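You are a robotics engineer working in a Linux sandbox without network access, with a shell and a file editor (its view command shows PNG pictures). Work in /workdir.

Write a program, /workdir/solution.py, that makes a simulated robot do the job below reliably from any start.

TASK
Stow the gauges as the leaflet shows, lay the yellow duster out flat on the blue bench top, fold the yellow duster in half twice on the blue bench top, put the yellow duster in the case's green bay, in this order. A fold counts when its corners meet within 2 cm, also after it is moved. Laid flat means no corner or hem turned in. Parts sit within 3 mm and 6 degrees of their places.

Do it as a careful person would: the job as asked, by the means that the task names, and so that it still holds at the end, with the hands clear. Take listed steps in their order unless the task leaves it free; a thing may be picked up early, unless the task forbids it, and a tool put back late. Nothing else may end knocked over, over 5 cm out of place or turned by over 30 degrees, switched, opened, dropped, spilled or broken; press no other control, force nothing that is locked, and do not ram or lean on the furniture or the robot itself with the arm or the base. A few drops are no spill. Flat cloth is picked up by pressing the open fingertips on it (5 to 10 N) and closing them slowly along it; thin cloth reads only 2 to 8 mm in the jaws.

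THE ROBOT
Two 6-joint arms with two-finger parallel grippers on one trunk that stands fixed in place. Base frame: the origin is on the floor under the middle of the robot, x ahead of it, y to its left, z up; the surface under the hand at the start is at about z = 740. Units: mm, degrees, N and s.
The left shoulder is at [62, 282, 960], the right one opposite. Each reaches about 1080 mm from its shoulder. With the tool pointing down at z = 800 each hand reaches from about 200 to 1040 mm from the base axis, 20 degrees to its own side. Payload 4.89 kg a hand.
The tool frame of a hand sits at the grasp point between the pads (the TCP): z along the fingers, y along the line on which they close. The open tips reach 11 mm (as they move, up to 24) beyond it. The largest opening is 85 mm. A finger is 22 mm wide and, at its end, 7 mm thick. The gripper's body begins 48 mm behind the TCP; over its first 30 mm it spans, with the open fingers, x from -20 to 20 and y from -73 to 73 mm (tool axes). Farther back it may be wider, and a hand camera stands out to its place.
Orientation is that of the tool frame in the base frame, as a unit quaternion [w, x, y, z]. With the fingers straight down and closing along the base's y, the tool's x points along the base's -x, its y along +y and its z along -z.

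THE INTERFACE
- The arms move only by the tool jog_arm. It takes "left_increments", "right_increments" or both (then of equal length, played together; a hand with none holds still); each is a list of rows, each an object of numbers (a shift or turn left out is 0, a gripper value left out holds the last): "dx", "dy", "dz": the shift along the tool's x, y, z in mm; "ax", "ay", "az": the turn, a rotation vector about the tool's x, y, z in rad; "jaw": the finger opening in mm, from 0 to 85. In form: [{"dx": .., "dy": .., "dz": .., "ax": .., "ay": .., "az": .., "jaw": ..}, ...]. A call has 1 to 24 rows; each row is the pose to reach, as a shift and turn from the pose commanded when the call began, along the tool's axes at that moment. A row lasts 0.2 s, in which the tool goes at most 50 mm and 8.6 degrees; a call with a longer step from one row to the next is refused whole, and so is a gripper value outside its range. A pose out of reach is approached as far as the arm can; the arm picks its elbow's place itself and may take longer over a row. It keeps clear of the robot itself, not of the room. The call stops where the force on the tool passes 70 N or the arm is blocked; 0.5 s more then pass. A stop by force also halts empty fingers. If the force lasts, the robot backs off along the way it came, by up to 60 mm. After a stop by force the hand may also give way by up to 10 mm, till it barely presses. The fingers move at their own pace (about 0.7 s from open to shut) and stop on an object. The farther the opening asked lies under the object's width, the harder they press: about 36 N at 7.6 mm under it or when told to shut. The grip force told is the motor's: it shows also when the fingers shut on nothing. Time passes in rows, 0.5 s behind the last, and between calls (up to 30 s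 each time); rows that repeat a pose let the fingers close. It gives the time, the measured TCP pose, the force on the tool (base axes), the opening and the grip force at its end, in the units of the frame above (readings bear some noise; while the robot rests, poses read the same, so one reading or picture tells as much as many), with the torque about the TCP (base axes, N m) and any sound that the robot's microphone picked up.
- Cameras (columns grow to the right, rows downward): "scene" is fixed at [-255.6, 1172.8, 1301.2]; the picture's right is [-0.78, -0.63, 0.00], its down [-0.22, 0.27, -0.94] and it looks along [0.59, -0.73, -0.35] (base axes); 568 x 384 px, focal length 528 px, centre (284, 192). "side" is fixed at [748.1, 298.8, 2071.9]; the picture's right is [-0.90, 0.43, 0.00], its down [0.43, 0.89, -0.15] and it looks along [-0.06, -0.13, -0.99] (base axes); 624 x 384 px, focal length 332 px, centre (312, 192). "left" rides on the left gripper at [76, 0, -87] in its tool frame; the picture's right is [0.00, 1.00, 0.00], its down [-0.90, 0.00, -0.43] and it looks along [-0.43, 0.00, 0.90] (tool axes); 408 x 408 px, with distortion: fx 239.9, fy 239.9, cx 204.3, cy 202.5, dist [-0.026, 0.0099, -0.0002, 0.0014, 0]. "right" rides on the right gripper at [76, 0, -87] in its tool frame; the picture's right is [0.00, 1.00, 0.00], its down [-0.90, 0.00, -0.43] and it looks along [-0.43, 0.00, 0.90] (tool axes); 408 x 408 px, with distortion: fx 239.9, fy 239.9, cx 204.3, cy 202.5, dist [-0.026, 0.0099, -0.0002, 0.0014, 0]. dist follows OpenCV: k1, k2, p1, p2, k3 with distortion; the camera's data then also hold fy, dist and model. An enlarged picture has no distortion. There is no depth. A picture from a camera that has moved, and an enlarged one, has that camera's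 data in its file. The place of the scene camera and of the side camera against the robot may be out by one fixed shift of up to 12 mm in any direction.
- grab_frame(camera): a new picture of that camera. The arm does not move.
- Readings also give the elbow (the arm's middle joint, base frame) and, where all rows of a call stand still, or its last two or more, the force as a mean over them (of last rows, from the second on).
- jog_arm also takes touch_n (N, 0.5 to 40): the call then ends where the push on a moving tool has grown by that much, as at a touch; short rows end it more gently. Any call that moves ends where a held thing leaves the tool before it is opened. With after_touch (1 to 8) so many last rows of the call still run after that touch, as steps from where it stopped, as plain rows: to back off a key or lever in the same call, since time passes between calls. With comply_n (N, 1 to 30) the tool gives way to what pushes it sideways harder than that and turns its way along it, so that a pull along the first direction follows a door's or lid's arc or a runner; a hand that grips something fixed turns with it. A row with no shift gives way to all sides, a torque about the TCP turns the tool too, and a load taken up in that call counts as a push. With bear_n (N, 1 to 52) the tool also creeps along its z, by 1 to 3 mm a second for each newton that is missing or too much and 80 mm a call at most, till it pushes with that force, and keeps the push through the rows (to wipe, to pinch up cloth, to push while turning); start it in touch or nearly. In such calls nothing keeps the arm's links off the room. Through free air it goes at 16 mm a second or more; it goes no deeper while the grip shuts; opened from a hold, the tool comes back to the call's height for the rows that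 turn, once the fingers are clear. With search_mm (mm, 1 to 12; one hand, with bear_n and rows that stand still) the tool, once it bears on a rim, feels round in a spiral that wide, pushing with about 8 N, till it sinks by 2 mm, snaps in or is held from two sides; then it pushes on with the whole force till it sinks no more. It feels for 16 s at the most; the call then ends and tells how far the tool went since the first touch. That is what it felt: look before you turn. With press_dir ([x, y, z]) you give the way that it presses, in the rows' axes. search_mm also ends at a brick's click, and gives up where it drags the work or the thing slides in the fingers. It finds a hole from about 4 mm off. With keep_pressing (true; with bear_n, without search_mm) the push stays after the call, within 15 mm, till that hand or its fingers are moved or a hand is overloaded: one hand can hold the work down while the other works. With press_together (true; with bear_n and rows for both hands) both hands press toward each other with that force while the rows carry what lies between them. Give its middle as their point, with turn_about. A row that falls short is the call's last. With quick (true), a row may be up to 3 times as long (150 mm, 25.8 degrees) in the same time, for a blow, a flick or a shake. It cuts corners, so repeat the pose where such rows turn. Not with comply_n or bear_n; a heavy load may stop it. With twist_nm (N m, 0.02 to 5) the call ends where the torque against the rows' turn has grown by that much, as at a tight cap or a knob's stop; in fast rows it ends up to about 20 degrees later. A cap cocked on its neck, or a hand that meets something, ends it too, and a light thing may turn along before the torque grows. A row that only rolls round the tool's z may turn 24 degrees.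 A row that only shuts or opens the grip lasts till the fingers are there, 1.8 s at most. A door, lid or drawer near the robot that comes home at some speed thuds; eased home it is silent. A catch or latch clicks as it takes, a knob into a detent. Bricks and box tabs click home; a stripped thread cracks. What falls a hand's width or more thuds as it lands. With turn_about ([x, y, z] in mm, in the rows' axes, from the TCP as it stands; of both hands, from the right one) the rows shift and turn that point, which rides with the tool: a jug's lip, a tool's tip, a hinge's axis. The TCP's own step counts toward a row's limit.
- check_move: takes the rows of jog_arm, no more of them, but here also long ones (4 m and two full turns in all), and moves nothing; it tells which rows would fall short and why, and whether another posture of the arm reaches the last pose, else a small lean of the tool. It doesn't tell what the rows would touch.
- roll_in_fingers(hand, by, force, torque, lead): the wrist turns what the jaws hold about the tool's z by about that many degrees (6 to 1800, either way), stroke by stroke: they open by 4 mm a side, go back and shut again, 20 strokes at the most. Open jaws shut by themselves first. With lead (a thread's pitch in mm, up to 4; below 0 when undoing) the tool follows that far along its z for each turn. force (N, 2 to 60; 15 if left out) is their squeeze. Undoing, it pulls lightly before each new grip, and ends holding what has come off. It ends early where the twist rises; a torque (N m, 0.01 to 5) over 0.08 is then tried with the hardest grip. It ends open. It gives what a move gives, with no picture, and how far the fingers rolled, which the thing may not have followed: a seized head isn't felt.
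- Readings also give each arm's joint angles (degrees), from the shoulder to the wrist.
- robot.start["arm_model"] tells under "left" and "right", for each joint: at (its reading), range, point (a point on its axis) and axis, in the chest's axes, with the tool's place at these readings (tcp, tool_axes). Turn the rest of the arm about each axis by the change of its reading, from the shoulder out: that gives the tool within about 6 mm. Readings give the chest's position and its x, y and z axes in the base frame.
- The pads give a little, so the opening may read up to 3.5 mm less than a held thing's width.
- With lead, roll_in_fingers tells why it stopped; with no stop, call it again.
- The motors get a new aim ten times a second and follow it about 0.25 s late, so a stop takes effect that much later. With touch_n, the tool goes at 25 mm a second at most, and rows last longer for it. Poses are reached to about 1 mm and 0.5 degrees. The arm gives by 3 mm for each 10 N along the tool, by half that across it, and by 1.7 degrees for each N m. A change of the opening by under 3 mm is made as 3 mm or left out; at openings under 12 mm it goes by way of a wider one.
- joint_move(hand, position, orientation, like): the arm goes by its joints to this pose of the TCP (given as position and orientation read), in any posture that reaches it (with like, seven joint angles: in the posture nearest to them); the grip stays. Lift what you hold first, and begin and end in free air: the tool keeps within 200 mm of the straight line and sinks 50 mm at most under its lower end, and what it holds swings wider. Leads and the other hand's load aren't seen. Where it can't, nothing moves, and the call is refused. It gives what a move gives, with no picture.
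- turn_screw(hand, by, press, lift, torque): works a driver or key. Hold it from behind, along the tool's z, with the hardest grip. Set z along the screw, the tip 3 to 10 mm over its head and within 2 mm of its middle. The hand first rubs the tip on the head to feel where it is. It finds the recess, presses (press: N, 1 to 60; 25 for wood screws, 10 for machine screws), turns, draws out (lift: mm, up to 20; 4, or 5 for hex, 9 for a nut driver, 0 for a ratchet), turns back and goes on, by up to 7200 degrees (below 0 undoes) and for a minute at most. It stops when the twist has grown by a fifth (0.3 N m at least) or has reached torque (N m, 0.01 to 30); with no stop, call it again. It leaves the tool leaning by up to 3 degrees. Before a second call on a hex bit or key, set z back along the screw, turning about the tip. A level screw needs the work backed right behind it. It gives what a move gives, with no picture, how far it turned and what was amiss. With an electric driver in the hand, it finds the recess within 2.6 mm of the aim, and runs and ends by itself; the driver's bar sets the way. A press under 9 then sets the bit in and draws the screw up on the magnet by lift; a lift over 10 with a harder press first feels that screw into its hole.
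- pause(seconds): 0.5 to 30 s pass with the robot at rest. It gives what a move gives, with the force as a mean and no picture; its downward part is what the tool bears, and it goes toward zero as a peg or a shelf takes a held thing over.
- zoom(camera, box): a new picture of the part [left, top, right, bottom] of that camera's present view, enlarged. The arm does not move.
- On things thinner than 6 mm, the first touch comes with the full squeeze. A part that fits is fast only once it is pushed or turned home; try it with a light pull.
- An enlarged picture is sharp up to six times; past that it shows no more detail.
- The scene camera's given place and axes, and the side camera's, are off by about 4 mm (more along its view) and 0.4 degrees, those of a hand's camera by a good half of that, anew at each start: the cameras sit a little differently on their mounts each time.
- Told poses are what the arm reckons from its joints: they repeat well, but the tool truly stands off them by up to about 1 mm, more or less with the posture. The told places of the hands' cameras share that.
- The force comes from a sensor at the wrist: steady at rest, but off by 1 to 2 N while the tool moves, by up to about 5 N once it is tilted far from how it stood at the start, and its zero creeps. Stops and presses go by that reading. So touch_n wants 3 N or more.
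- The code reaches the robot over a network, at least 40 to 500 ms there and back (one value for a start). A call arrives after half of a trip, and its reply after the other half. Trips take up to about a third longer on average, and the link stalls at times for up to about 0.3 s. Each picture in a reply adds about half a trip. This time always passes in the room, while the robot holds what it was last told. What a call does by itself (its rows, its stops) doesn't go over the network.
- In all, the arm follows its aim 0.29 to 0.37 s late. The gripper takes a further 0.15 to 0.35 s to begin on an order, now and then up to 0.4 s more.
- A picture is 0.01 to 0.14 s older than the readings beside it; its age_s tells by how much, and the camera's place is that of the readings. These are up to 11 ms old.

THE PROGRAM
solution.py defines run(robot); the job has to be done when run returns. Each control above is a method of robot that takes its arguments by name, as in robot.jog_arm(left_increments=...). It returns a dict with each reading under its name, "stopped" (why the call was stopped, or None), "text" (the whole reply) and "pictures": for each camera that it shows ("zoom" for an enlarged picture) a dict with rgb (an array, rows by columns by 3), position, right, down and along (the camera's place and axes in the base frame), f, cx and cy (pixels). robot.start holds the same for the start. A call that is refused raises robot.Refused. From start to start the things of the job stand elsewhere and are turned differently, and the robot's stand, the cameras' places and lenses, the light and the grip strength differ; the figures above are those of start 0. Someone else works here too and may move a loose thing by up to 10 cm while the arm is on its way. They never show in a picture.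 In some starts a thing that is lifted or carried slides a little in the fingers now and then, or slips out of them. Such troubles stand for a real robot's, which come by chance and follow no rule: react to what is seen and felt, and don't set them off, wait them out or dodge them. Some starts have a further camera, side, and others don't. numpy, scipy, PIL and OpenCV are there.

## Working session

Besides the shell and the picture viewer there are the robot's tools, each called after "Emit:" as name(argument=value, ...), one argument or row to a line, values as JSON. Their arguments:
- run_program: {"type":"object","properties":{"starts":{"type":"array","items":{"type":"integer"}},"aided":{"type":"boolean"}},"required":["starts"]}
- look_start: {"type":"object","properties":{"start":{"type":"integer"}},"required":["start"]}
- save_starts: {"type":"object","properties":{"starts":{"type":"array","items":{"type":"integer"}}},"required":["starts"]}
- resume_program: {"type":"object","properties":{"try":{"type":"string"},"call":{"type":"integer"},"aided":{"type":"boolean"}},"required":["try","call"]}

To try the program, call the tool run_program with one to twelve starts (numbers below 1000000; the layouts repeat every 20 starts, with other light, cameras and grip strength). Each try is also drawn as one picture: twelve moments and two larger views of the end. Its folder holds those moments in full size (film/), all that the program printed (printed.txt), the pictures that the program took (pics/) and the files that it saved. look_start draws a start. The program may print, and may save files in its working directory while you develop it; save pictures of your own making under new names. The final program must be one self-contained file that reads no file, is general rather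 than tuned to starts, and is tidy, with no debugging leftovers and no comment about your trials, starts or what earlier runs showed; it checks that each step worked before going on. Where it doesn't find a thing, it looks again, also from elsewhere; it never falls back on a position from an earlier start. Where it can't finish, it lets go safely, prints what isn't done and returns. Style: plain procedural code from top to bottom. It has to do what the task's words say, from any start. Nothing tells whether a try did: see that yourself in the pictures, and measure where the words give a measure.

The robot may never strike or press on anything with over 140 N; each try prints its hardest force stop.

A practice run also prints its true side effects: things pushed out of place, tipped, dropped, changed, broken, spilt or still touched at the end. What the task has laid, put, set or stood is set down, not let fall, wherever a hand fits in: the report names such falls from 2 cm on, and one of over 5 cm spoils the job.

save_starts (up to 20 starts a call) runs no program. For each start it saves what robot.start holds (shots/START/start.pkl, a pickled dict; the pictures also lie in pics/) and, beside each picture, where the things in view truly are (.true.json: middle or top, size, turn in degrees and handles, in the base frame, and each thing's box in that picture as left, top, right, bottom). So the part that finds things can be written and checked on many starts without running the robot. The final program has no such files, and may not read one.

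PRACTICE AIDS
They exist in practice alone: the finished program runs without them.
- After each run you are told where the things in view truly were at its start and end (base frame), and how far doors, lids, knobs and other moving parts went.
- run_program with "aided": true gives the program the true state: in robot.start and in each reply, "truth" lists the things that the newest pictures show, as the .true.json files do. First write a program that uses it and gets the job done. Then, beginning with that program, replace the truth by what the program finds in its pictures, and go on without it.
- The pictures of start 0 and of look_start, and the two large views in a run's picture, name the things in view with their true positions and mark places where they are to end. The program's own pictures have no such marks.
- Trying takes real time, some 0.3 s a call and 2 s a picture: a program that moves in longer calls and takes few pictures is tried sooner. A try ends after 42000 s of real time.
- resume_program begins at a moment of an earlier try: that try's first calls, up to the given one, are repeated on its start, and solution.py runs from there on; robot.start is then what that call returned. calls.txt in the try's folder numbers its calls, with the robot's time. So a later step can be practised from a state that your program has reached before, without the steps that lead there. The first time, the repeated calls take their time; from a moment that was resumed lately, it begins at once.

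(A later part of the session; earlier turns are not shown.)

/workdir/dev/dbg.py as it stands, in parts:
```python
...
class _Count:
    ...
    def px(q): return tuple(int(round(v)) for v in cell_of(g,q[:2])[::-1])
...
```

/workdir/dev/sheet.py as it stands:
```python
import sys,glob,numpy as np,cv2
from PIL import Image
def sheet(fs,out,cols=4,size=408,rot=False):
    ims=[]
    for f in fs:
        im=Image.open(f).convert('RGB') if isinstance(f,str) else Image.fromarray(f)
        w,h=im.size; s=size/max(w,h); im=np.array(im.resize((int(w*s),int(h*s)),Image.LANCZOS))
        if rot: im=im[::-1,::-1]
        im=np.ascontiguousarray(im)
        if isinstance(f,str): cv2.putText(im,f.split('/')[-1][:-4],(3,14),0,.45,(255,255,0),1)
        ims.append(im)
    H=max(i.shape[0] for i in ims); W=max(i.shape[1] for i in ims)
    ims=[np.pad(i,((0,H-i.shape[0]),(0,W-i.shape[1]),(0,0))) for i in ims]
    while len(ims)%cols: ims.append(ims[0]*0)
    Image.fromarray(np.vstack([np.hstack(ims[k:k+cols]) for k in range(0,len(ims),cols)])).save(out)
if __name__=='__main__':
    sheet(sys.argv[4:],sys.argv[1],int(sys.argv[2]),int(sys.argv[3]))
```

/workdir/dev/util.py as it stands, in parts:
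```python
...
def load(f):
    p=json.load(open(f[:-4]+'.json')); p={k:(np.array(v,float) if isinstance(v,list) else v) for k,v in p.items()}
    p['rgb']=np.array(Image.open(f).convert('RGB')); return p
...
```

```bash
cd /workdir && ls runs/008_start47 | head -80; cat runs/008_start47/log.txt | cut -c1-200 | sed -n 1,200p; sed -n 140,195p runs/008_start47/calls.txt | cut -c1-160
```

```text
calls.txt
d015_case.jpg
d017_case.jpg
d019_case.jpg
d025_held.jpg
d028_held.jpg
d029_case.jpg
d041_held.jpg
d044_held.jpg
d045_case.jpg
d059_held.jpg
d062_held.jpg
d063_case.jpg
d085_held.jpg
d088_held.jpg
d089_case.jpg
d103_held.jpg
d115_held.jpg
d118_held.jpg
d119_case.jpg
d148_held.jpg
d151_held.jpg
d152_case.jpg
d168_held.jpg
d171_held.jpg
d172_case.jpg
d187_held.jpg
d190_held.jpg
d191_case.jpg
d204_held.jpg
d207_held.jpg
d208_case.jpg
film
film.png
log.txt
pics
printed.txt
solution.py
[15 21s]    mount right [ 0.96 -0.69 -0.05] yaw -70.17 [660.9 -91.3 930.5] [-0.22 -0.09  0.12]
[15 21s] case [ 563.48 -120.63   -0.27] 0.74 325
[17 24s]    mount right [ 1.29 -0.62  0.01] yaw -0.1 [ 690.6 -121.8  889.3] [ 0.   -0.16 -0.01]
[17 24s] case [ 566.07 -123.87    0.04] 0.65 537
[19 27s]    mount right [ 0.86 -0.32  0.08] yaw 69.95 [ 660.6 -150.9  930.7] [ 0.03 -0.03  0.1 ]
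[19 27s] case [ 568.7  -122.37    0.31] 0.71 386
[19 27s] calibration [ 566.04 -120.14   -0.18    2.94   -0.89    2.73   -0.12   -0.05    0.24] 1.0
[21 31s]    mount right [ 1.48 -0.72  0.05] yaw -0.35 [578.5 230.5 878.7] [-0.05 -0.18  0.01]
[21 31s] identify [577.55 228.74] 0.9 large plug [577.87 228.67   0.  ]
[21 31s] grip large plug right 0.0 0.0 15.0 38.62
[25 37s]    mount right [ 1.32 -0.67  0.06] yaw -0.26 [578.1 228.2 788.9] [ 0.08 -0.23  0.03]
[25 37s] held large plug w 14.9 [ 0.28 -0.75 -0.   -0.  ] 0.88 [0.83] free [ 0.77 -0.74 -0.71 -0.63] 0.95
[28 42s]    mount right [ 0.99 -0.61  0.44] yaw -0.23 [ 711.9 -182.3  856.9] [ 0.03 -0.25 -0.  ]
[28 42s] held large plug w 14.9 [-0.48 -0.09  0.   -0.  ] 0.57 [0.8] free [-0.41  0.05  0.17 -1.96] 0.89
[29 42s]    mount right [ 0.99 -0.51  0.34] yaw -0.22 [ 711.9 -182.3  856.9] [ 0.03 -0.25 -0.  ]
[29 42s] case [ 566.18 -120.18   -0.2 ] 1.0 229
[30 44s]    settle [ 0.1   0.05 -0.3 ] 0.47
[31 45s]    settle [-0.    0.15  0.2 ] 0.38
[32 47s]    settle [ 0.1   0.15 -0.2 ] 0.28
[32 47s] entry [ 0.1   0.15 -0.2 ]
[33 49s] touch [ 0.5   0.35 -0.2 ] [-0.4, -0.5, -0.3] stopped in row 9 (right hand): the force on the tool changed by as much as 
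[37 55s]    mount right [ 1.02 -0.24  0.14] yaw -0.16 [623.6  29.2 878.6] [-0.06 -0.18 -0.07]
[37 55s] identify [622.96  26.79] 0.88 small plug [624.28  26.62   0.  ]
[37 55s] grip small plug right 0.0 0.0 15.0 27.46
[41 60s]    mount right [ 0.95 -0.37  0.37] yaw 0.18 [624.4  26.3 789.8] [ 0.05 -0.2   0.05]
[41 60s] held small plug w 14.9 [ 0.76 -0.54 -0.   -0.  ] 0.76 [0.77] free [-0.   -0.56  0.73 -1.76] 0.95
[44 64s]    mount right [ 0.66 -0.35 -0.03] yaw -0.33 [714.1 -58.4 857.4] [ 0.05 -0.2  -0.01]
[44 64s] held small plug w 14.9 [ 0.05 -0.16  0.   -0.  ] 0.55 [0.81] free [ 0.24  0.06  0.08 -2.23] 0.88
[45 64s]    mount right [ 1.06 -0.53  0.78] yaw -0.31 [714.1 -58.4 857.4] [ 0.05 -0.21 -0.03]
[45 64s] case [ 565.79 -120.03   -0.15] 0.99 178
[46 66s]    settle [-0.47  0.12  0.19] 0.26
[47 67s]    settle [-0.47  0.12 -0.01] 0.36
[48 69s]    settle [ 0.33 -0.48 -0.31] 0.26
[49 70s] entry [0.13 0.72 0.29]
[50 72s] touch [-0.07 -0.08 10.59] [-0.8, -0.6, -0.5] stopped in row 6 (right hand): the force on the tool changed by as much as 
[51 90s] search [ 0.73  2.82 -0.11] [-5.5, -0.3, 7.0] None
[55 95s]    mount right [ 0.87 -0.71 -0.  ] yaw -0.1 [ 775.7 -111.3  881. ] [ 0.07 -0.15 -0.02]
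[55 95s] identify [ 774.92 -107.97] 0.87 middle plug [ 775.49 -108.09    0.  ]
[55 95s] grip middle plug right 0.0 0.0 15.0 28.62
[59 101s]    mount right [ 1.   -0.41  0.35] yaw -0.28 [ 775.5 -107.8  789.3] [ 0.06 -0.15 -0.07]
[59 101s] held middle plug w 14.9 [ 0.07 -0.6  -0.   -0.  ] 0.9 [0.74] free [ 0.43 -0.58 -0.51 -0.34] 0.95
[62 104s]    mount right [ 0.69 -0.42  0.13] yaw 0.21 [ 713.  -120.2  857.8] [ 0.15 -0.09  0.01]
[62 104s] held middle plug w 14.9 [ 0.51  0.01 -0.   -0.  ] 0.9 [0.74] free [-0.55 -0.01  1.06 -1.78] 0.95
[63 104s]    mount right [ 0.76 -0.44 -0.01] yaw 0.21 [ 713.  -120.2  857.8] [ 0.16 -0.07  0.01]
[63 104s] case [ 566.42 -117.18   -0.1 ] 0.99 239
[64 106s]    settle [-0.49  0.14 -0.1 ] 0.34
[65 107s]    settle [0.41 0.34 0.1 ] 0.23
[66 108s]    settle [-0.09 -0.36 -0.7 ] 0.34
[67 110s] entry [ 0.51  0.34 -0.2 ]
[68 111s] touch [-0.39  0.34 11.  ] [-1.0, -1.3, -0.4] stopped in row 5 (right hand): the force on the tool changed by as much as 
[69 130s] search [-2.59  1.84 -0.9 ] [-3.1, -5.8, 8.8] None
[74 138s]    mount left [0.44 0.44 0.77] yaw -0.1 [488.6 469.4 880.1] [ 0.09 -0.17 -0.02]
[75 138s]    mount left [0.44 0.45 0.79] yaw -0.09 [488.6 469.4 880.1] [ 0.08 -0.18 -0.02]
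[77 140s]    mount left [0.12 0.3  1.08] yaw -0.1 [620.4 428.7 879.3] [ 0.04 -0.32 -0.02]
[78 140s]    mount left [0.02 0.49 1.17] yaw -0.09 [620.4 428.7 879.3] [ 0.06 -0.39 -0.02]
[81 148s]    mount right [ 1.32 -0.3  -0.02] yaw 0.0 [648.8 186.4 880. ] [-0.04 -0.17 -0.  ]
[81 148s] identify [646.79 183.76] 0.88 cylinder square [641.64 184.16   0.  ]
[81 148s] grip cylinder square right 0.0 0.0 19.6 18.71
[85 154s]    mount right [ 0.72 -0.28  0.34] yaw 0.0 [641.4 184.3 786.1] [ 0.07 -0.18 -0.  ]
[85 154s] held cylinder square w 20.1 [ 0.19 -0.49 -0.    0.  ] 1.0 [0.88] free [ 0.13 -0.5   0.08  0.35] 1.0
[88 159s]    mount right [ 1.27 -0.82  0.13] yaw 0.06 [ 690.3 -195.3  853.4] [ 0.13 -0.25  0.05]
[88 159s] held cylinder square w 20.1 [-0.36 -0.54  0.    0.  ] 1.0 [0.87] free [-0.75 -0.57  0.46  0.31] 1.0
[89 159s]    mount right [ 1.27 -0.72 -0.17] yaw 0.07 [ 690.3 -195.3  853.4] [ 0.14 -0.25  0.04]
[89 159s] case [ 565.18 -115.34   -0.34] 1.0 185
[90 161s]    settle [-0.1  -0.21 -0.5 ] 0.36
[91 162s]    settle [ 0.   -0.21  0.3 ] 0.43
[92 164s]    settle [ 0.2  -0.31 -0.1 ] 0.17
[92 164s] entry [ 0.2  -0.31 -0.1 ]
[93 165s] touch [ 0.2  -0.11 11.  ] [-0.9, -1.2, -1.2] stopped in row 5 (right hand): the force on the tool changed by as much as 
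[94 184s] search [-1.6   1.79 -0.1 ] [-5.1, -5.9, 9.9] None
[99 193s]    mount left [0.07 0.63 1.21] yaw -0.04 [660.6 251.5 879.9] [ 0.02 -0.2   0.04]
[99 193s] identify [670.08 266.36] 0.83 vee block [665.53 267.05  51.2 ]
[99 193s] grip vee block left 51.2 0.0 28.0 99.0
[103 200s]    mount left [-0.13  1.02  0.78] yaw 51.11 [665.6 267.5 779. ] [ 0.09 -0.1  -0.04]
[103 200s] held vee block w 27.9 [-0.02  1.74 -0.   -0.  ] 0.83 [0.81] free [ 0.49  1.75 -0.79 -0.49] 0.97
[111 217s]    mount right [ 0.94 -0.54  0.23] yaw -0.17 [612.4 213.1 880.3] [ 0.03 -0.25 -0.06]
[111 217s] identify [614.9  209.23] 0.93 vee block [612.26 209.91  -0.08]
[111 217s] grip vee block right -0.08 0.0 28.0 99.0
[115 224s]    mount right [ 1.15 -0.61  0.04] yaw -0.16 [612.5 209.7 778.7] [ 0.04 -0.22 -0.07]
[115 224s] held vee block w 27.9 [ 0.13 -0.66 -0.   -0.  ] 0.89 [0.82] free [ 0.14 -0.67 -0.03 -0.81] 0.93
[118 228s]    mount right [ 0.8  -0.02 -0.03] yaw 89.52 [ 665.  -149.5  847. ] [ 0.15 -0.13 -0.  ]
[118 228s] held vee block w 27.9 [ 1.25 -0.23 -0.   -0.  ] 0.88 [0.83] free [ 1.14 -0.25  0.13 -0.88] 0.91
[119 228s]    mount right [0.84 0.09 0.1 ] yaw 89.5 [ 665.  -149.5  847. ] [ 0.17 -0.15  0.01]
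[119 228s] case [ 563.8  -112.79   -0.61] 0.95 129
[120 231s]    settle [ 0.56  0.04 -0.2 ] 0.41
[121 232s]    settle [-0.14  0.44  0.1 ] 0.36
[122 233s]    settle [-0.04  0.44  0.4 ] 0.43
[123 234s] entry [ 0.16 -1.06  0.2 ]
[124 237s] touch [ 0.06  0.54 -0.4 ] [-0.2, -0.8, -1.8] stopped in row 10 (right hand): the force on the tool changed by as much as
[129 248s]    mount left [0.15 0.19 0.71] yaw 0.01 [898.9 174.9 879.8] [-0.06 -0.28 -0.  ]
[130 248s]    mount left [0.18 0.16 0.73] yaw 0.01 [898.9 174.9 879.8] [-0.1  -0.3  -0.01]
[132 250s]    mount left [-0.13  0.44  0.82] yaw 0.01 [864.  138.3 880. ] [ 0.08 -0.13 -0.01]
[133 250s]    mount left [-0.18  0.41  0.68] yaw 0.02 [864.  138.3 880. ] [ 0.1  -0.1  -0.01]
[135 252s]    mount left [0.31 0.54 0.78] yaw 0.04 [890.4 150.7 879.4] [ 0.11 -0.25 -0.04]
[135 252s] identify [995.27 116.29] 0.3 cylinder square [1009.63  107.31    0.  ]
[137 254s]    mount left [0.2  0.56 1.23] yaw 0.07 [829.4 128.4 880.4] [-0.03 -0.17  0.05]
[138 254s]    mount left [0.22 0.55 1.17] yaw 0.06 [829.4 128.4 880.4] [-0.02 -0.12  0.06]
[140 255s]    mount left [0.44 0.6  0.94] yaw 0.03 [895.2 150.3 880.2] [ 0.01 -0.21 -0.03]
[141 255s]    mount left [0.53 0.61 0.91] yaw 0.03 [895.2 150.3 880.2] [ 0.   -0.27 -0.03]
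[144 264s]    mount right [ 1.07 -0.4  -0.12] yaw -0.03 [461.1  32.6 881. ] [ 0.08 -0.21  0.02]
[144 264s] identify [465.41  35.11] 0.9 vee block [460.8   33.81 127.53]
[144 264s] grip vee block right -52.47 0.0 28.0 20.78
[148 270s]    mount right [ 0.94 -0.58  0.05] yaw -52.22 [460.2  33.1 779. ] [-0.06 -0.16  0.01]
[148 270s] held vee block w 27.9 [ 0.27  0.37 -0.   -0.  ] 0.91 [0.81] free [ 0.29  0.36 -0.03 -0.56] 0.98
[151 277s]    mount right [ 0.6  -0.21 -0.04] yaw 89.82 [666.3 -78.5 846.5] [ 0.02 -0.11  0.01]
[151 277s] held vee block w 27.9 [ 1.28 -0.97 -0.   -0.  ] 0.95 [0.86] free [ 1.24 -0.98  0.06 -0.44] 0.97
[152 277s]    mount right [ 0.65 -0.11 -0.04] yaw 89.79 [666.3 -78.5 846.5] [ 0.03 -0.11  0.04]
[152 277s] case [ 563.35 -112.74   -0.63] 0.97 135
[153 279s]    settle [ 0.34  0.39 -0.4 ] 0.43
[154 280s]    settle [-0.66 -0.71  0.2 ] 0.46
[155 282s]    settle [-0.16 -0.01 -0.7 ] 0.51
[156 283s] entry [-0.26  0.09  0.5 ]
[157 285s] touch [ 0.24  0.09 11.  ] [0.0, 0.1, -1.8] stopped in row 5 (right hand): the force on the tool changed by as much as 
[158 303s] search [-1.86  1.09 -0.  ] [-2.8, -6.9, 6.7] None
[162 311s]    mount right [ 1.23 -0.35  0.22] yaw -0.02 [ 815.3 -288.1  879.6] [-0.01 -0.09  0.13]
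[162 311s] identify [ 808.81 -276.96] 0.29 vee block [ 823.5  -279.73  151.31]
[164 314s]    mount right [ 1.24 -0.38  0.17] yaw 0.04 [ 523.3 -294.   880.1] [ 0.03 -0.06  0.08]
[164 314s] identify [ 523.74 -291.77] 0.92 middle ring [ 524.08 -291.77    0.  ]
[164 314s] grip middle ring right 0.0 0.0 40.0 43.33
[168 320s]    mount right [ 1.07 -0.35  0.23] yaw -0.45 [ 524.2 -291.8  765.7] [ 0.03 -0.18 -0.01]
[168 320s] held middle ring w 39.1 [ 0.05 -0.36 -0.01 -0.01] 0.81 [0.91] free [ 0.16 -0.37 -0.16 -0.59] 0.96
[171 325s]    mount right [ 0.88 -0.21 -0.14] yaw 0.07 [ 688.2 -108.8  834.5] [-0.04 -0.24  0.04]
[171 325s] held middle ring w 39.1 [ 0.4   0.17 -0.   -0.  ] 0.91 [0.82] free [ 0.27  0.16  0.18 -0.49] 0.94
[172 325s]    mount right [ 1.   -0.31 -0.42] yaw 0.07 [ 688.2 -108.8  834.5] [-0.05 -0.25  0.05]
[172 325s] case [ 561.97 -111.68   -0.71] 0.98 112
[173 327s]    settle [-0.18  0.03 -0.49] 0.36
[174 329s]    settle [ 0.22 -0.07 -0.19] 0.27
[174 329s] entry [ 0.22 -0.07 -0.19]
[175 330s] touch [-0.28 -0.17 10.21] [0.0, 0.2, -1.5] stopped in row 6 (right hand): the force on the tool changed by as much as 
[176 348s] search [ 0.72  2.83 -1.79] [-7.3, 1.1, 8.2] None
[180 355s]    mount right [ 1.2  -0.8  -0.44] yaw -0.1 [ 930.2 -302.2  881.6] [ 0.09 -0.2  -0.01]
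[181 355s]    mount right [ 1.17 -0.72 -0.38] yaw -0.12 [ 930.2 -302.2  881.6] [ 0.15 -0.24  0.01]
[183 357s]    mount right [ 1.01 -0.61  0.24] yaw -0.16 [ 748.3 -325.8  879.6] [ 0.07 -0.11 -0.06]
[183 357s] identify [ 742.55 -319.68] 0.93 small ring [ 748.05 -319.26    0.  ]
[183 357s] grip small ring right 0.0 0.0 34.0 16.89
[187 365s]    mount right [ 1.17 -0.54  0.3 ] yaw 0.17 [ 748.1 -319.5  766.4] [ 0.03 -0.14  0.06]
[187 365s] held small ring w 33.2 [ 0.25 -0.55 -0.   -0.  ] 0.93 [0.9] free [ 0.25 -0.55  0.   -0.06] 0.94
[190 369s]    mount right [ 1.09 -0.5   0.03] yaw 0.11 [686.8 -48.5 834.9] [ 0.03 -0.21  0.  ]
[190 369s] held small ring w 33.2 [ 0.23  0.05  0.   -0.  ] 0.94 [0.88] free [ 0.06  0.05  0.26 -0.21] 0.94
[191 369s]    mount right [ 1.18 -0.69  0.12] yaw 0.11 [686.8 -48.5 834.9] [ 0.03 -0.2   0.  ]
[191 369s] case [ 562.46 -107.89   -1.65] 1.0 72
[192 372s]    settle [ 0.79 -0.34 -0.6 ] 0.4
[193 373s]    settle [-0.01 -0.04  0.  ] 0.43
[194 374s]    settle [-0.01 -0.04  0.7 ] 0.41
[195 375s] entry [-0.11 -0.14 -0.7 ]
[196 378s] touch [ 0.09 -0.14  0.2 ] [-0.5, 0.4, -0.5] stopped in row 10 (right hand): the force on the tool changed by as much as
[200 385s]    mount right [ 0.94 -0.44  0.07] yaw 0.21 [ 756.  -403.8  879.9] [ 0.07 -0.17  0.02]
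[200 385s] identify [ 755.91 -400.51] 0.93 large ring [ 756.23 -400.43    0.  ]
[200 385s] grip large ring right 0.0 0.0 46.0 58.99
[204 392s]    mount right [ 0.95 -0.58  0.06] yaw 0.1 [ 756.5 -400.2  764.7] [ 0.11 -0.31  0.01]
[204 392s] held large ring w 45.3 [ 0.4  -0.68  0.   -0.  ] 0.91 [0.89] free [ 0.32 -0.68  0.13 -0.33] 0.94
[207 396s]    mount right [ 0.79 -0.36  0.41] yaw 0.04 [ 687.6 -173.3  832.2] [ 0.02 -0.16  0.07]
[207 396s] held large ring w 45.3 [ 0.13  0.25 -0.28 -0.  ] 0.95 [0.87] free [ 0.13  0.25 -0.28 -0.05] 0.95
[208 396s]    mount right [ 0.81 -0.27  0.93] yaw 0.03 [ 687.6 -173.3  832.2] [ 0.01 -0.17  0.08]
[208 396s] case [ 562.83 -107.82   -1.7 ] 1.0 86
[209 398s]    settle [-0.06  0.71  0.29] 0.52
[210 399s]    settle [-0.06  0.61 -0.01] 0.2
[211 401s]    settle [ 0.04 -0.79  0.29] 0.2
[212 402s] entry [-0.16  0.71 -0.11]
[213 404s] touch [-0.06 -0.09 11.19] [-0.2, -0.9, -2.7] stopped in row 6 (right hand): the force on the tool changed by as much as 
[214 422s] search [-1.86  2.01 -0.81] [-7.6, -4.4, 4.7] None
140 255.5 s zoom
141 255.7 s zoom
142 259.7 s jog_arm
143 263.6 s jog_arm
144 263.7 s zoom
145 266.5 s jog_arm
146 268.9 s jog_arm
147 270.5 s jog_arm
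148 270.7 s zoom
149 272.2 s jog_arm
150 276.9 s jog_arm
151 277.0 s zoom
152 277.3 s zoom
153 279.1 s jog_arm
154 280.3 s jog_arm
155 281.6 s jog_arm
156 282.8 s jog_arm
157 284.6 s jog_arm
158 302.8 s jog_arm
159 305.5 s jog_arm
160 306.9 s jog_arm
161 310.6 s jog_arm
162 310.8 s zoom
163 313.5 s jog_arm
164 313.7 s zoom
165 315.4 s jog_arm
166 318.4 s jog_arm
167 320.5 s jog_arm
168 320.7 s zoom
169 322.3 s jog_arm
170 324.8 s jog_arm
171 324.9 s zoom
172 325.2 s zoom
173 327.3 s jog_arm
174 328.6 s jog_arm
175 330.4 s jog_arm
176 348.4 s jog_arm
177 350.3 s jog_arm
178 351.7 s jog_arm
179 354.8 s jog_arm
180 354.9 s zoom
181 355.2 s zoom
182 357.1 s jog_arm
183 357.3 s zoom
184 359.7 s jog_arm
185 362.7 s jog_arm
186 364.8 s jog_arm
187 365.0 s zoom
188 366.5 s jog_arm
189 368.9 s jog_arm
190 369.1 s zoom
191 369.4 s zoom
192 371.5 s jog_arm
193 372.8 s jog_arm
194 374.0 s jog_arm
195 375.2 s jog_arm
```

```bash
cd /workdir && cat shots/7/pics/*scene.true.json | python3 -c "
import json,sys
d=json.load(sys.stdin)
for t in (d if isinstance(d,list) else d.get('things',d)): print(t)
" | cut -c1-400; ls shots/7/pics; ls runs/008_start47/film
```

```text
{'name': 'small setting ring', 'centre': [747.0, -319.0, 748.0], 'size': [34.0, 34.0, 16.0], 'yaw': -34.0, 'tilt': 0, 'foot_top_z': [740.0, 756.0], 'box': [258, 113, 266, 119]}
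{'name': 'small master plug', 'centre': [623.0, 27.0, 762.0], 'size': [18.0, 18.0, 44.0], 'yaw': 44.0, 'tilt': 0, 'foot_top_z': [740.0, 784.0], 'box': [251, 147, 257, 161]}
{'name': 'middle setting ring', 'centre': [523.0, -291.0, 748.0], 'size': [40.0, 40.0, 16.0], 'yaw': 146.0, 'tilt': 0, 'foot_top_z': [740.0, 756.0], 'box': [306, 122, 317, 129]}
{'name': 'middle master plug', 'centre': [775.0, -108.0, 762.0], 'size': [24.0, 24.0, 44.0], 'yaw': 130.0, 'tilt': 0, 'foot_top_z': [740.0, 784.0], 'box': [229, 125, 236, 138]}
{'name': 'large setting ring', 'centre': [755.0, -400.0, 748.0], 'size': [46.0, 46.0, 16.0], 'yaw': 124.0, 'tilt': 0, 'foot_top_z': [740.0, 756.0], 'box': [262, 105, 273, 113]}
{'name': 'large master plug', 'centre': [577.0, 229.0, 762.0], 'size': [29.0, 29.0, 44.0], 'yaw': 86.0, 'tilt': 0, 'foot_top_z': [740.0, 784.0], 'box': [234, 179, 245, 195]}
{'name': 'small vee block', 'centre': [460.0, 34.0, 755.0], 'size': [36.0, 28.0, 30.0], 'yaw': 128.0, 'tilt': 0, 'foot_top_z': [740.0, 770.0], 'box': [294, 158, 306, 172]}
{'name': 'small vee block', 'centre': [664.0, 265.0, 755.0], 'size': [36.0, 28.0, 30.0], 'yaw': -129.0, 'tilt': 0, 'foot_top_z': [740.0, 770.0], 'box': [198, 181, 215, 197]}
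{'name': 'cylinder square', 'centre': [640.0, 184.0, 763.0], 'size': [20.0, 20.0, 46.0], 'yaw': -170.0, 'tilt': 0, 'foot_top_z': [740.0, 786.0], 'box': [223, 166, 231, 183]}
{'name': 'yellow duster', 'centre': [537.0, 424.0, 759.0], 'corners': [[627.0, 425.0, 753.0], [572.0, 511.0, 755.0], [438.0, 436.0, 741.0], [536.0, 301.0, 747.0]], 'top_z': 807.0, 'own_corners': [[580.0, 470.0, 741.0], [623.0, 381.0, 753.0], [520.0, 304.0, 741.0], [494.0, 476.0, 741.0]], 'lies_open': 0.33, 'box': [175, 207, 264, 254]}
{'name': 'blue bench top', 'top': [700.0, 90.0, 740.0], 'size': [1180.0, 680.0], 'yaw': -90.0}
{'name': "case's green bay", 'top': [493.0, -120.0, 750.0], 'size': [184.0, 180.0], 'yaw': -90.0}
{'name': 'wooden case', 'centre': [565.0, -120.0, 757.0], 'size': [200.0, 340.0, 35.0], 'yaw': -90.0, 'tilt': 0, 'foot_top_z': [740.0, 775.0], 'box': [231, 122, 339, 165]}
{'name': 'leaflet', 'centre': [913.0, -78.0, 873.0], 'size': [420.0, 193.0, 265.0], 'yaw': -92.0, 'tilt': 0, 'foot_top_z': [740.0, 1005.0], 'box': [131, 54, 245, 163]}
000_left.json
000_left.png
000_left.true.json
000_right.json
000_right.png
000_right.true.json
000_scene.json
000_scene.png
000_scene.true.json
000_side.json
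000_side.png
000_side.true.json
00_0s.png
01_21s.png
02_44s.png
03_61s.png
04_90s.png
05_107s.png
06_156s.png
07_196s.png
08_232s.png
09_277s.png
10_369s.png
11_429s.png
```

```bash
cd /workdir && cat > dev/t9.py <<'E'
import json,glob,numpy as np
import matplotlib; matplotlib.use('Agg')
import matplotlib.pyplot as plt
fig,ax=plt.subplots(4,5,figsize=(20,11))
for s in range(20):
    T={}
    for f in glob.glob(f'shots/{s}/pics/*.true.json'):
        d=json.load(open(f)); d=d if isinstance(d,list) else d.get('things',d)
        for t in d: T[(t['name'],tuple(t.get('centre',t.get('top'))))]=t
    a=ax.flat[s]; a.set_title(str(s)); a.set_aspect('equal')
    for t in T.values():
        c=t.get('centre',t.get('top'))
        if 'size' in t and t['size'][0]>100:
            y=np.radians(t['yaw']); R=np.array([[np.cos(y),-np.sin(y)],[np.sin(y),np.cos(y)]])
            P=np.array([[1,1],[1,-1],[-1,-1],[-1,1],[1,1]])*np.array(t['size'][:2])/2@R.T+c[:2]
            a.plot(-P[:,1],P[:,0],lw=1)
            if t['name']=='leaflet': print(s,c,t['size'],t['yaw'])
        elif 'corners' in t:
            P=np.array(t['corners']+t['corners'][:1]); a.plot(-P[:,1],P[:,0],'y')
        else:
            a.add_patch(plt.Circle((-c[1],c[0]),t['size'][0]/2,color='r' if 'plug' in t['name'] else 'k' if 'ring' in t['name'] else 'g'))
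    a.set_xlim(-700,700); a.set_ylim(280,1250)
plt.tight_layout(); plt.savefig('v/lay.png',dpi=80)
E
python3 dev/t9.py || echo nompl; ls runs/008_start47/pics | head -30
```

```text
nompl
000_left.json
000_left.png
000_right.json
000_right.png
000_scene.json
000_scene.png
000_side.json
000_side.png
002_left.json
002_left.png
003_right.json
003_right.png
006_left.json
006_left.png
007_right.json
007_right.png
009_left.json
009_left.png
010_right.json
010_right.png
013_left.json
013_left.png
014_right.json
014_right.png
018_zoom.json
018_zoom.png
020_zoom.json
020_zoom.png
023_zoom.json
023_zoom.pngTraceback (most recent call last):
  File "/workdir/dev/t9.py", line 2, in <module>
    import matplotlib; matplotlib.use('Agg')
    ^^^^^^^^^^^^^^^^^
ModuleNotFoundError: No module named 'matplotlib'
```

```bash
cd /workdir && cat > dev/t9.py <<'E'
import json,glob,numpy as np,cv2
ims=[]
for s in range(20):
    T={}
    for f in glob.glob(f'shots/{s}/pics/*.true.json'):
        d=json.load(open(f)); d=d if isinstance(d,list) else d.get('things',d)
        for t in d: T[(t['name'],tuple(t.get('centre',t.get('top'))))]=t
    im=np.full((250,360,3),255,np.uint8); px=lambda p:(int(180-p[1]/4),int(310-p[0]/4))
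    cv2.putText(im,str(s),(2,15),0,.6,(0,0,0),2)
    for t in T.values():
        c=t.get('centre',t.get('top'))
        if 'size' in t and t['size'][0]>100:
            y=np.radians(t['yaw']); R=np.array([[np.cos(y),-np.sin(y)],[np.sin(y),np.cos(y)]])
            P=np.array([[1,1],[1,-1],[-1,-1],[-1,1]])*np.array(t['size'][:2])/2@R.T+c[:2]
            cv2.polylines(im,[np.array([px(p) for p in P])],True,(200,0,0),1)
            if t['name']=='leaflet': print(s,c,t['size'],t['yaw'])
        elif 'corners' in t:
            cv2.polylines(im,[np.array([px(p) for p in t['corners']])],True,(0,200,230),2)
        else:
            cv2.circle(im,px(c),int(t['size'][0]/8+1),(0,0,255) if 'plug' in t['name'] else (0,0,0) if 'ring' in t['name'] else (0,160,0),-1)
    cv2.ellipse(im,px((60,-420)),(225,225),0,180,360,(180,180,180),1)
    ims.append(im)
cv2.imwrite('v/lay.png',np.vstack([np.hstack(ims[i:i+5]) for i in range(0,20,5)]))
E
python3 dev/t9.py; python3 dev/sheet.py v/b.png 4 408 runs/008_start47/pics/0{02_left,03_right,06_left,07_right,09_left,10_right,13_left,14_right}.png
```

```text
2 [881.0, -286.0, 873.0] [420.0, 193.0, 265.0] -89.0
4 [1008.0, 19.0, 873.0] [420.0, 193.0, 265.0] -96.0
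6 [947.0, -3.0, 873.0] [420.0, 193.0, 265.0] -96.0
7 [913.0, -78.0, 873.0] [420.0, 193.0, 265.0] -92.0
10 [935.0, -149.0, 873.0] [420.0, 193.0, 265.0] -91.0
11 [927.0, -43.0, 873.0] [420.0, 193.0, 265.0] -88.0
18 [869.0, -180.0, 873.0] [420.0, 193.0, 265.0] -90.0
```

View /workdir/v/lay.png

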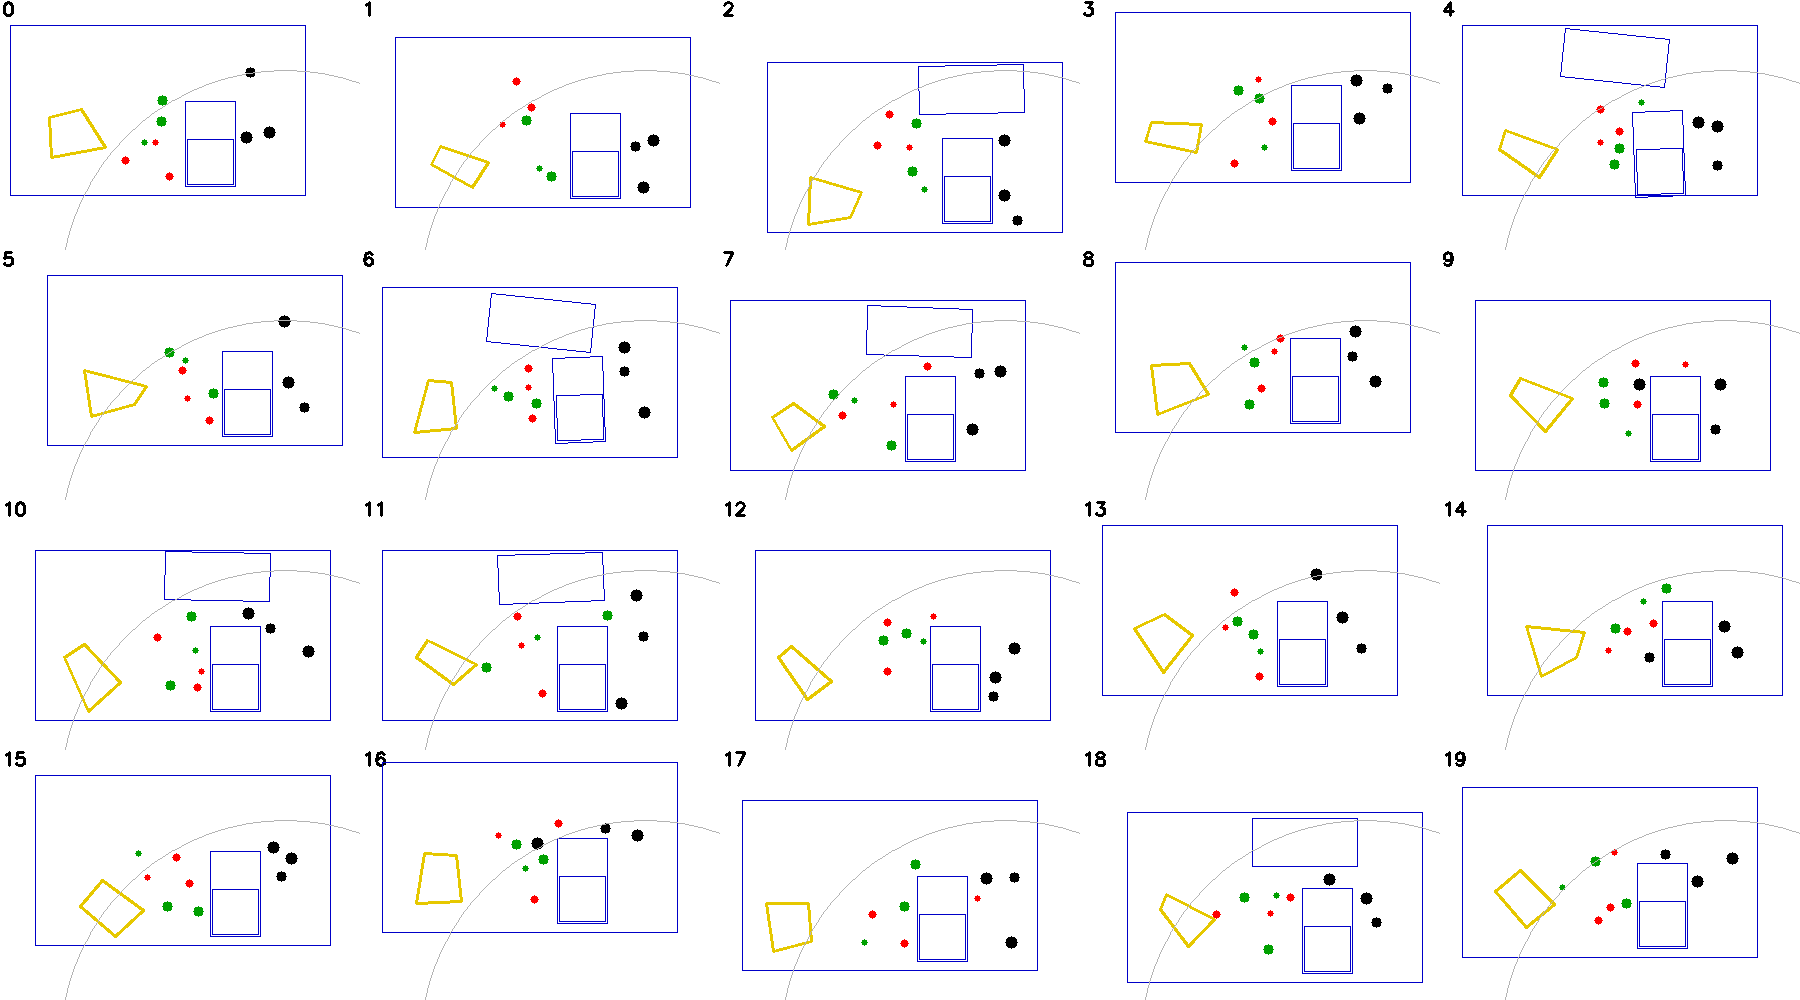

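View /workdir/v/b.png

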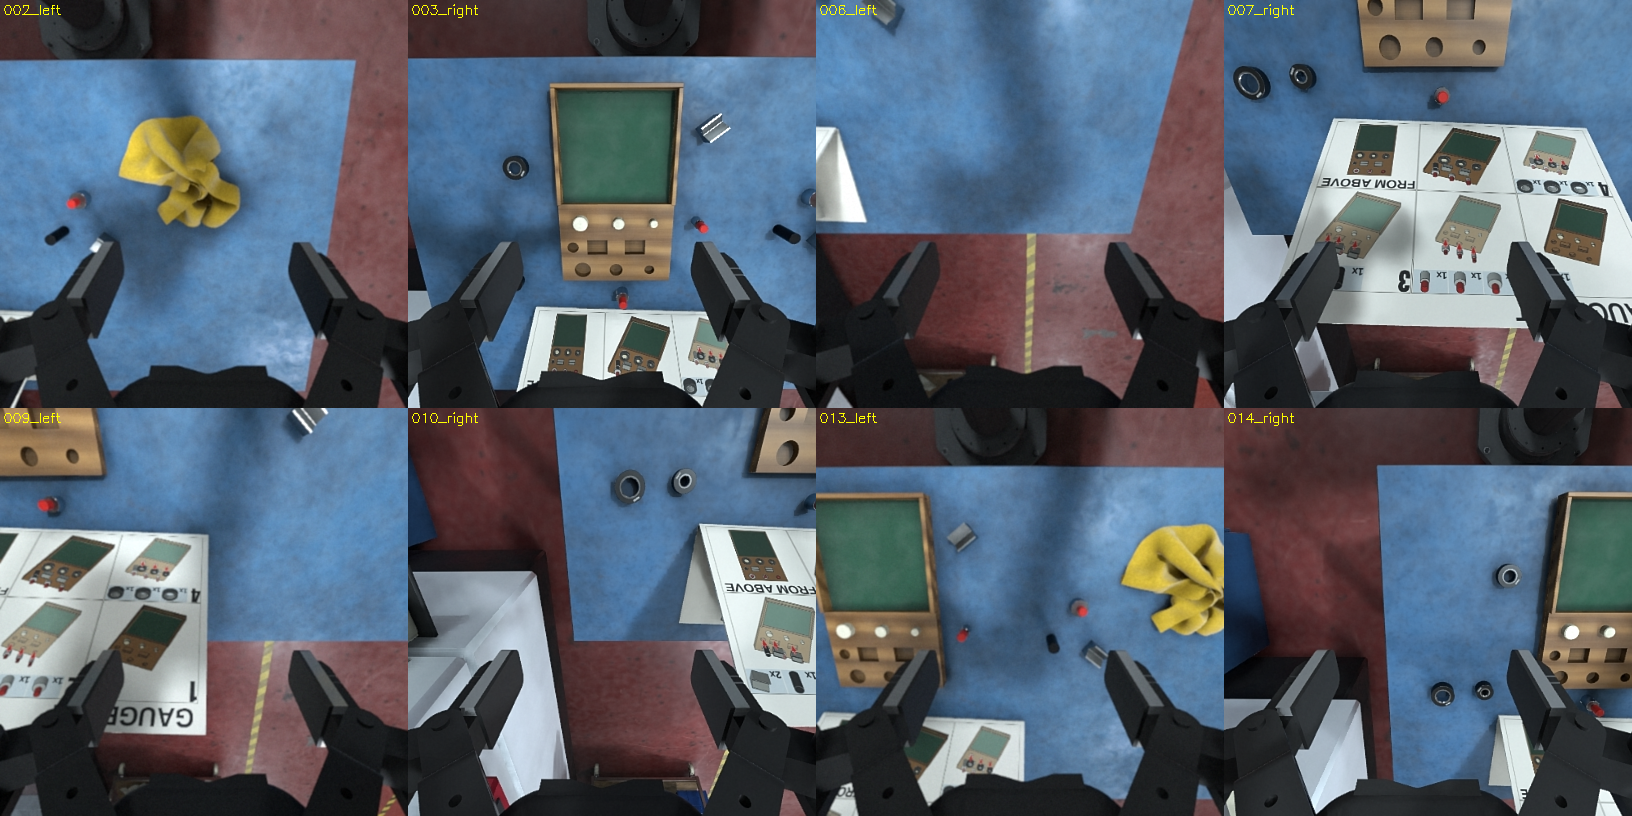

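```bash
cd /workdir && python3 - <<'E'
import cv2,numpy as np
ims=[]
for s in range(20):
    im=cv2.resize(cv2.imread(f'shots/{s}/pics/000_scene.png'),(400,270)); cv2.putText(im,str(s),(2,20),0,.8,(0,255,255),2); ims.append(im)
cv2.imwrite('v/a.png',np.vstack([np.hstack(ims[i:i+5]) for i in range(0,20,5)]))
E
```

```text
(no output)
```

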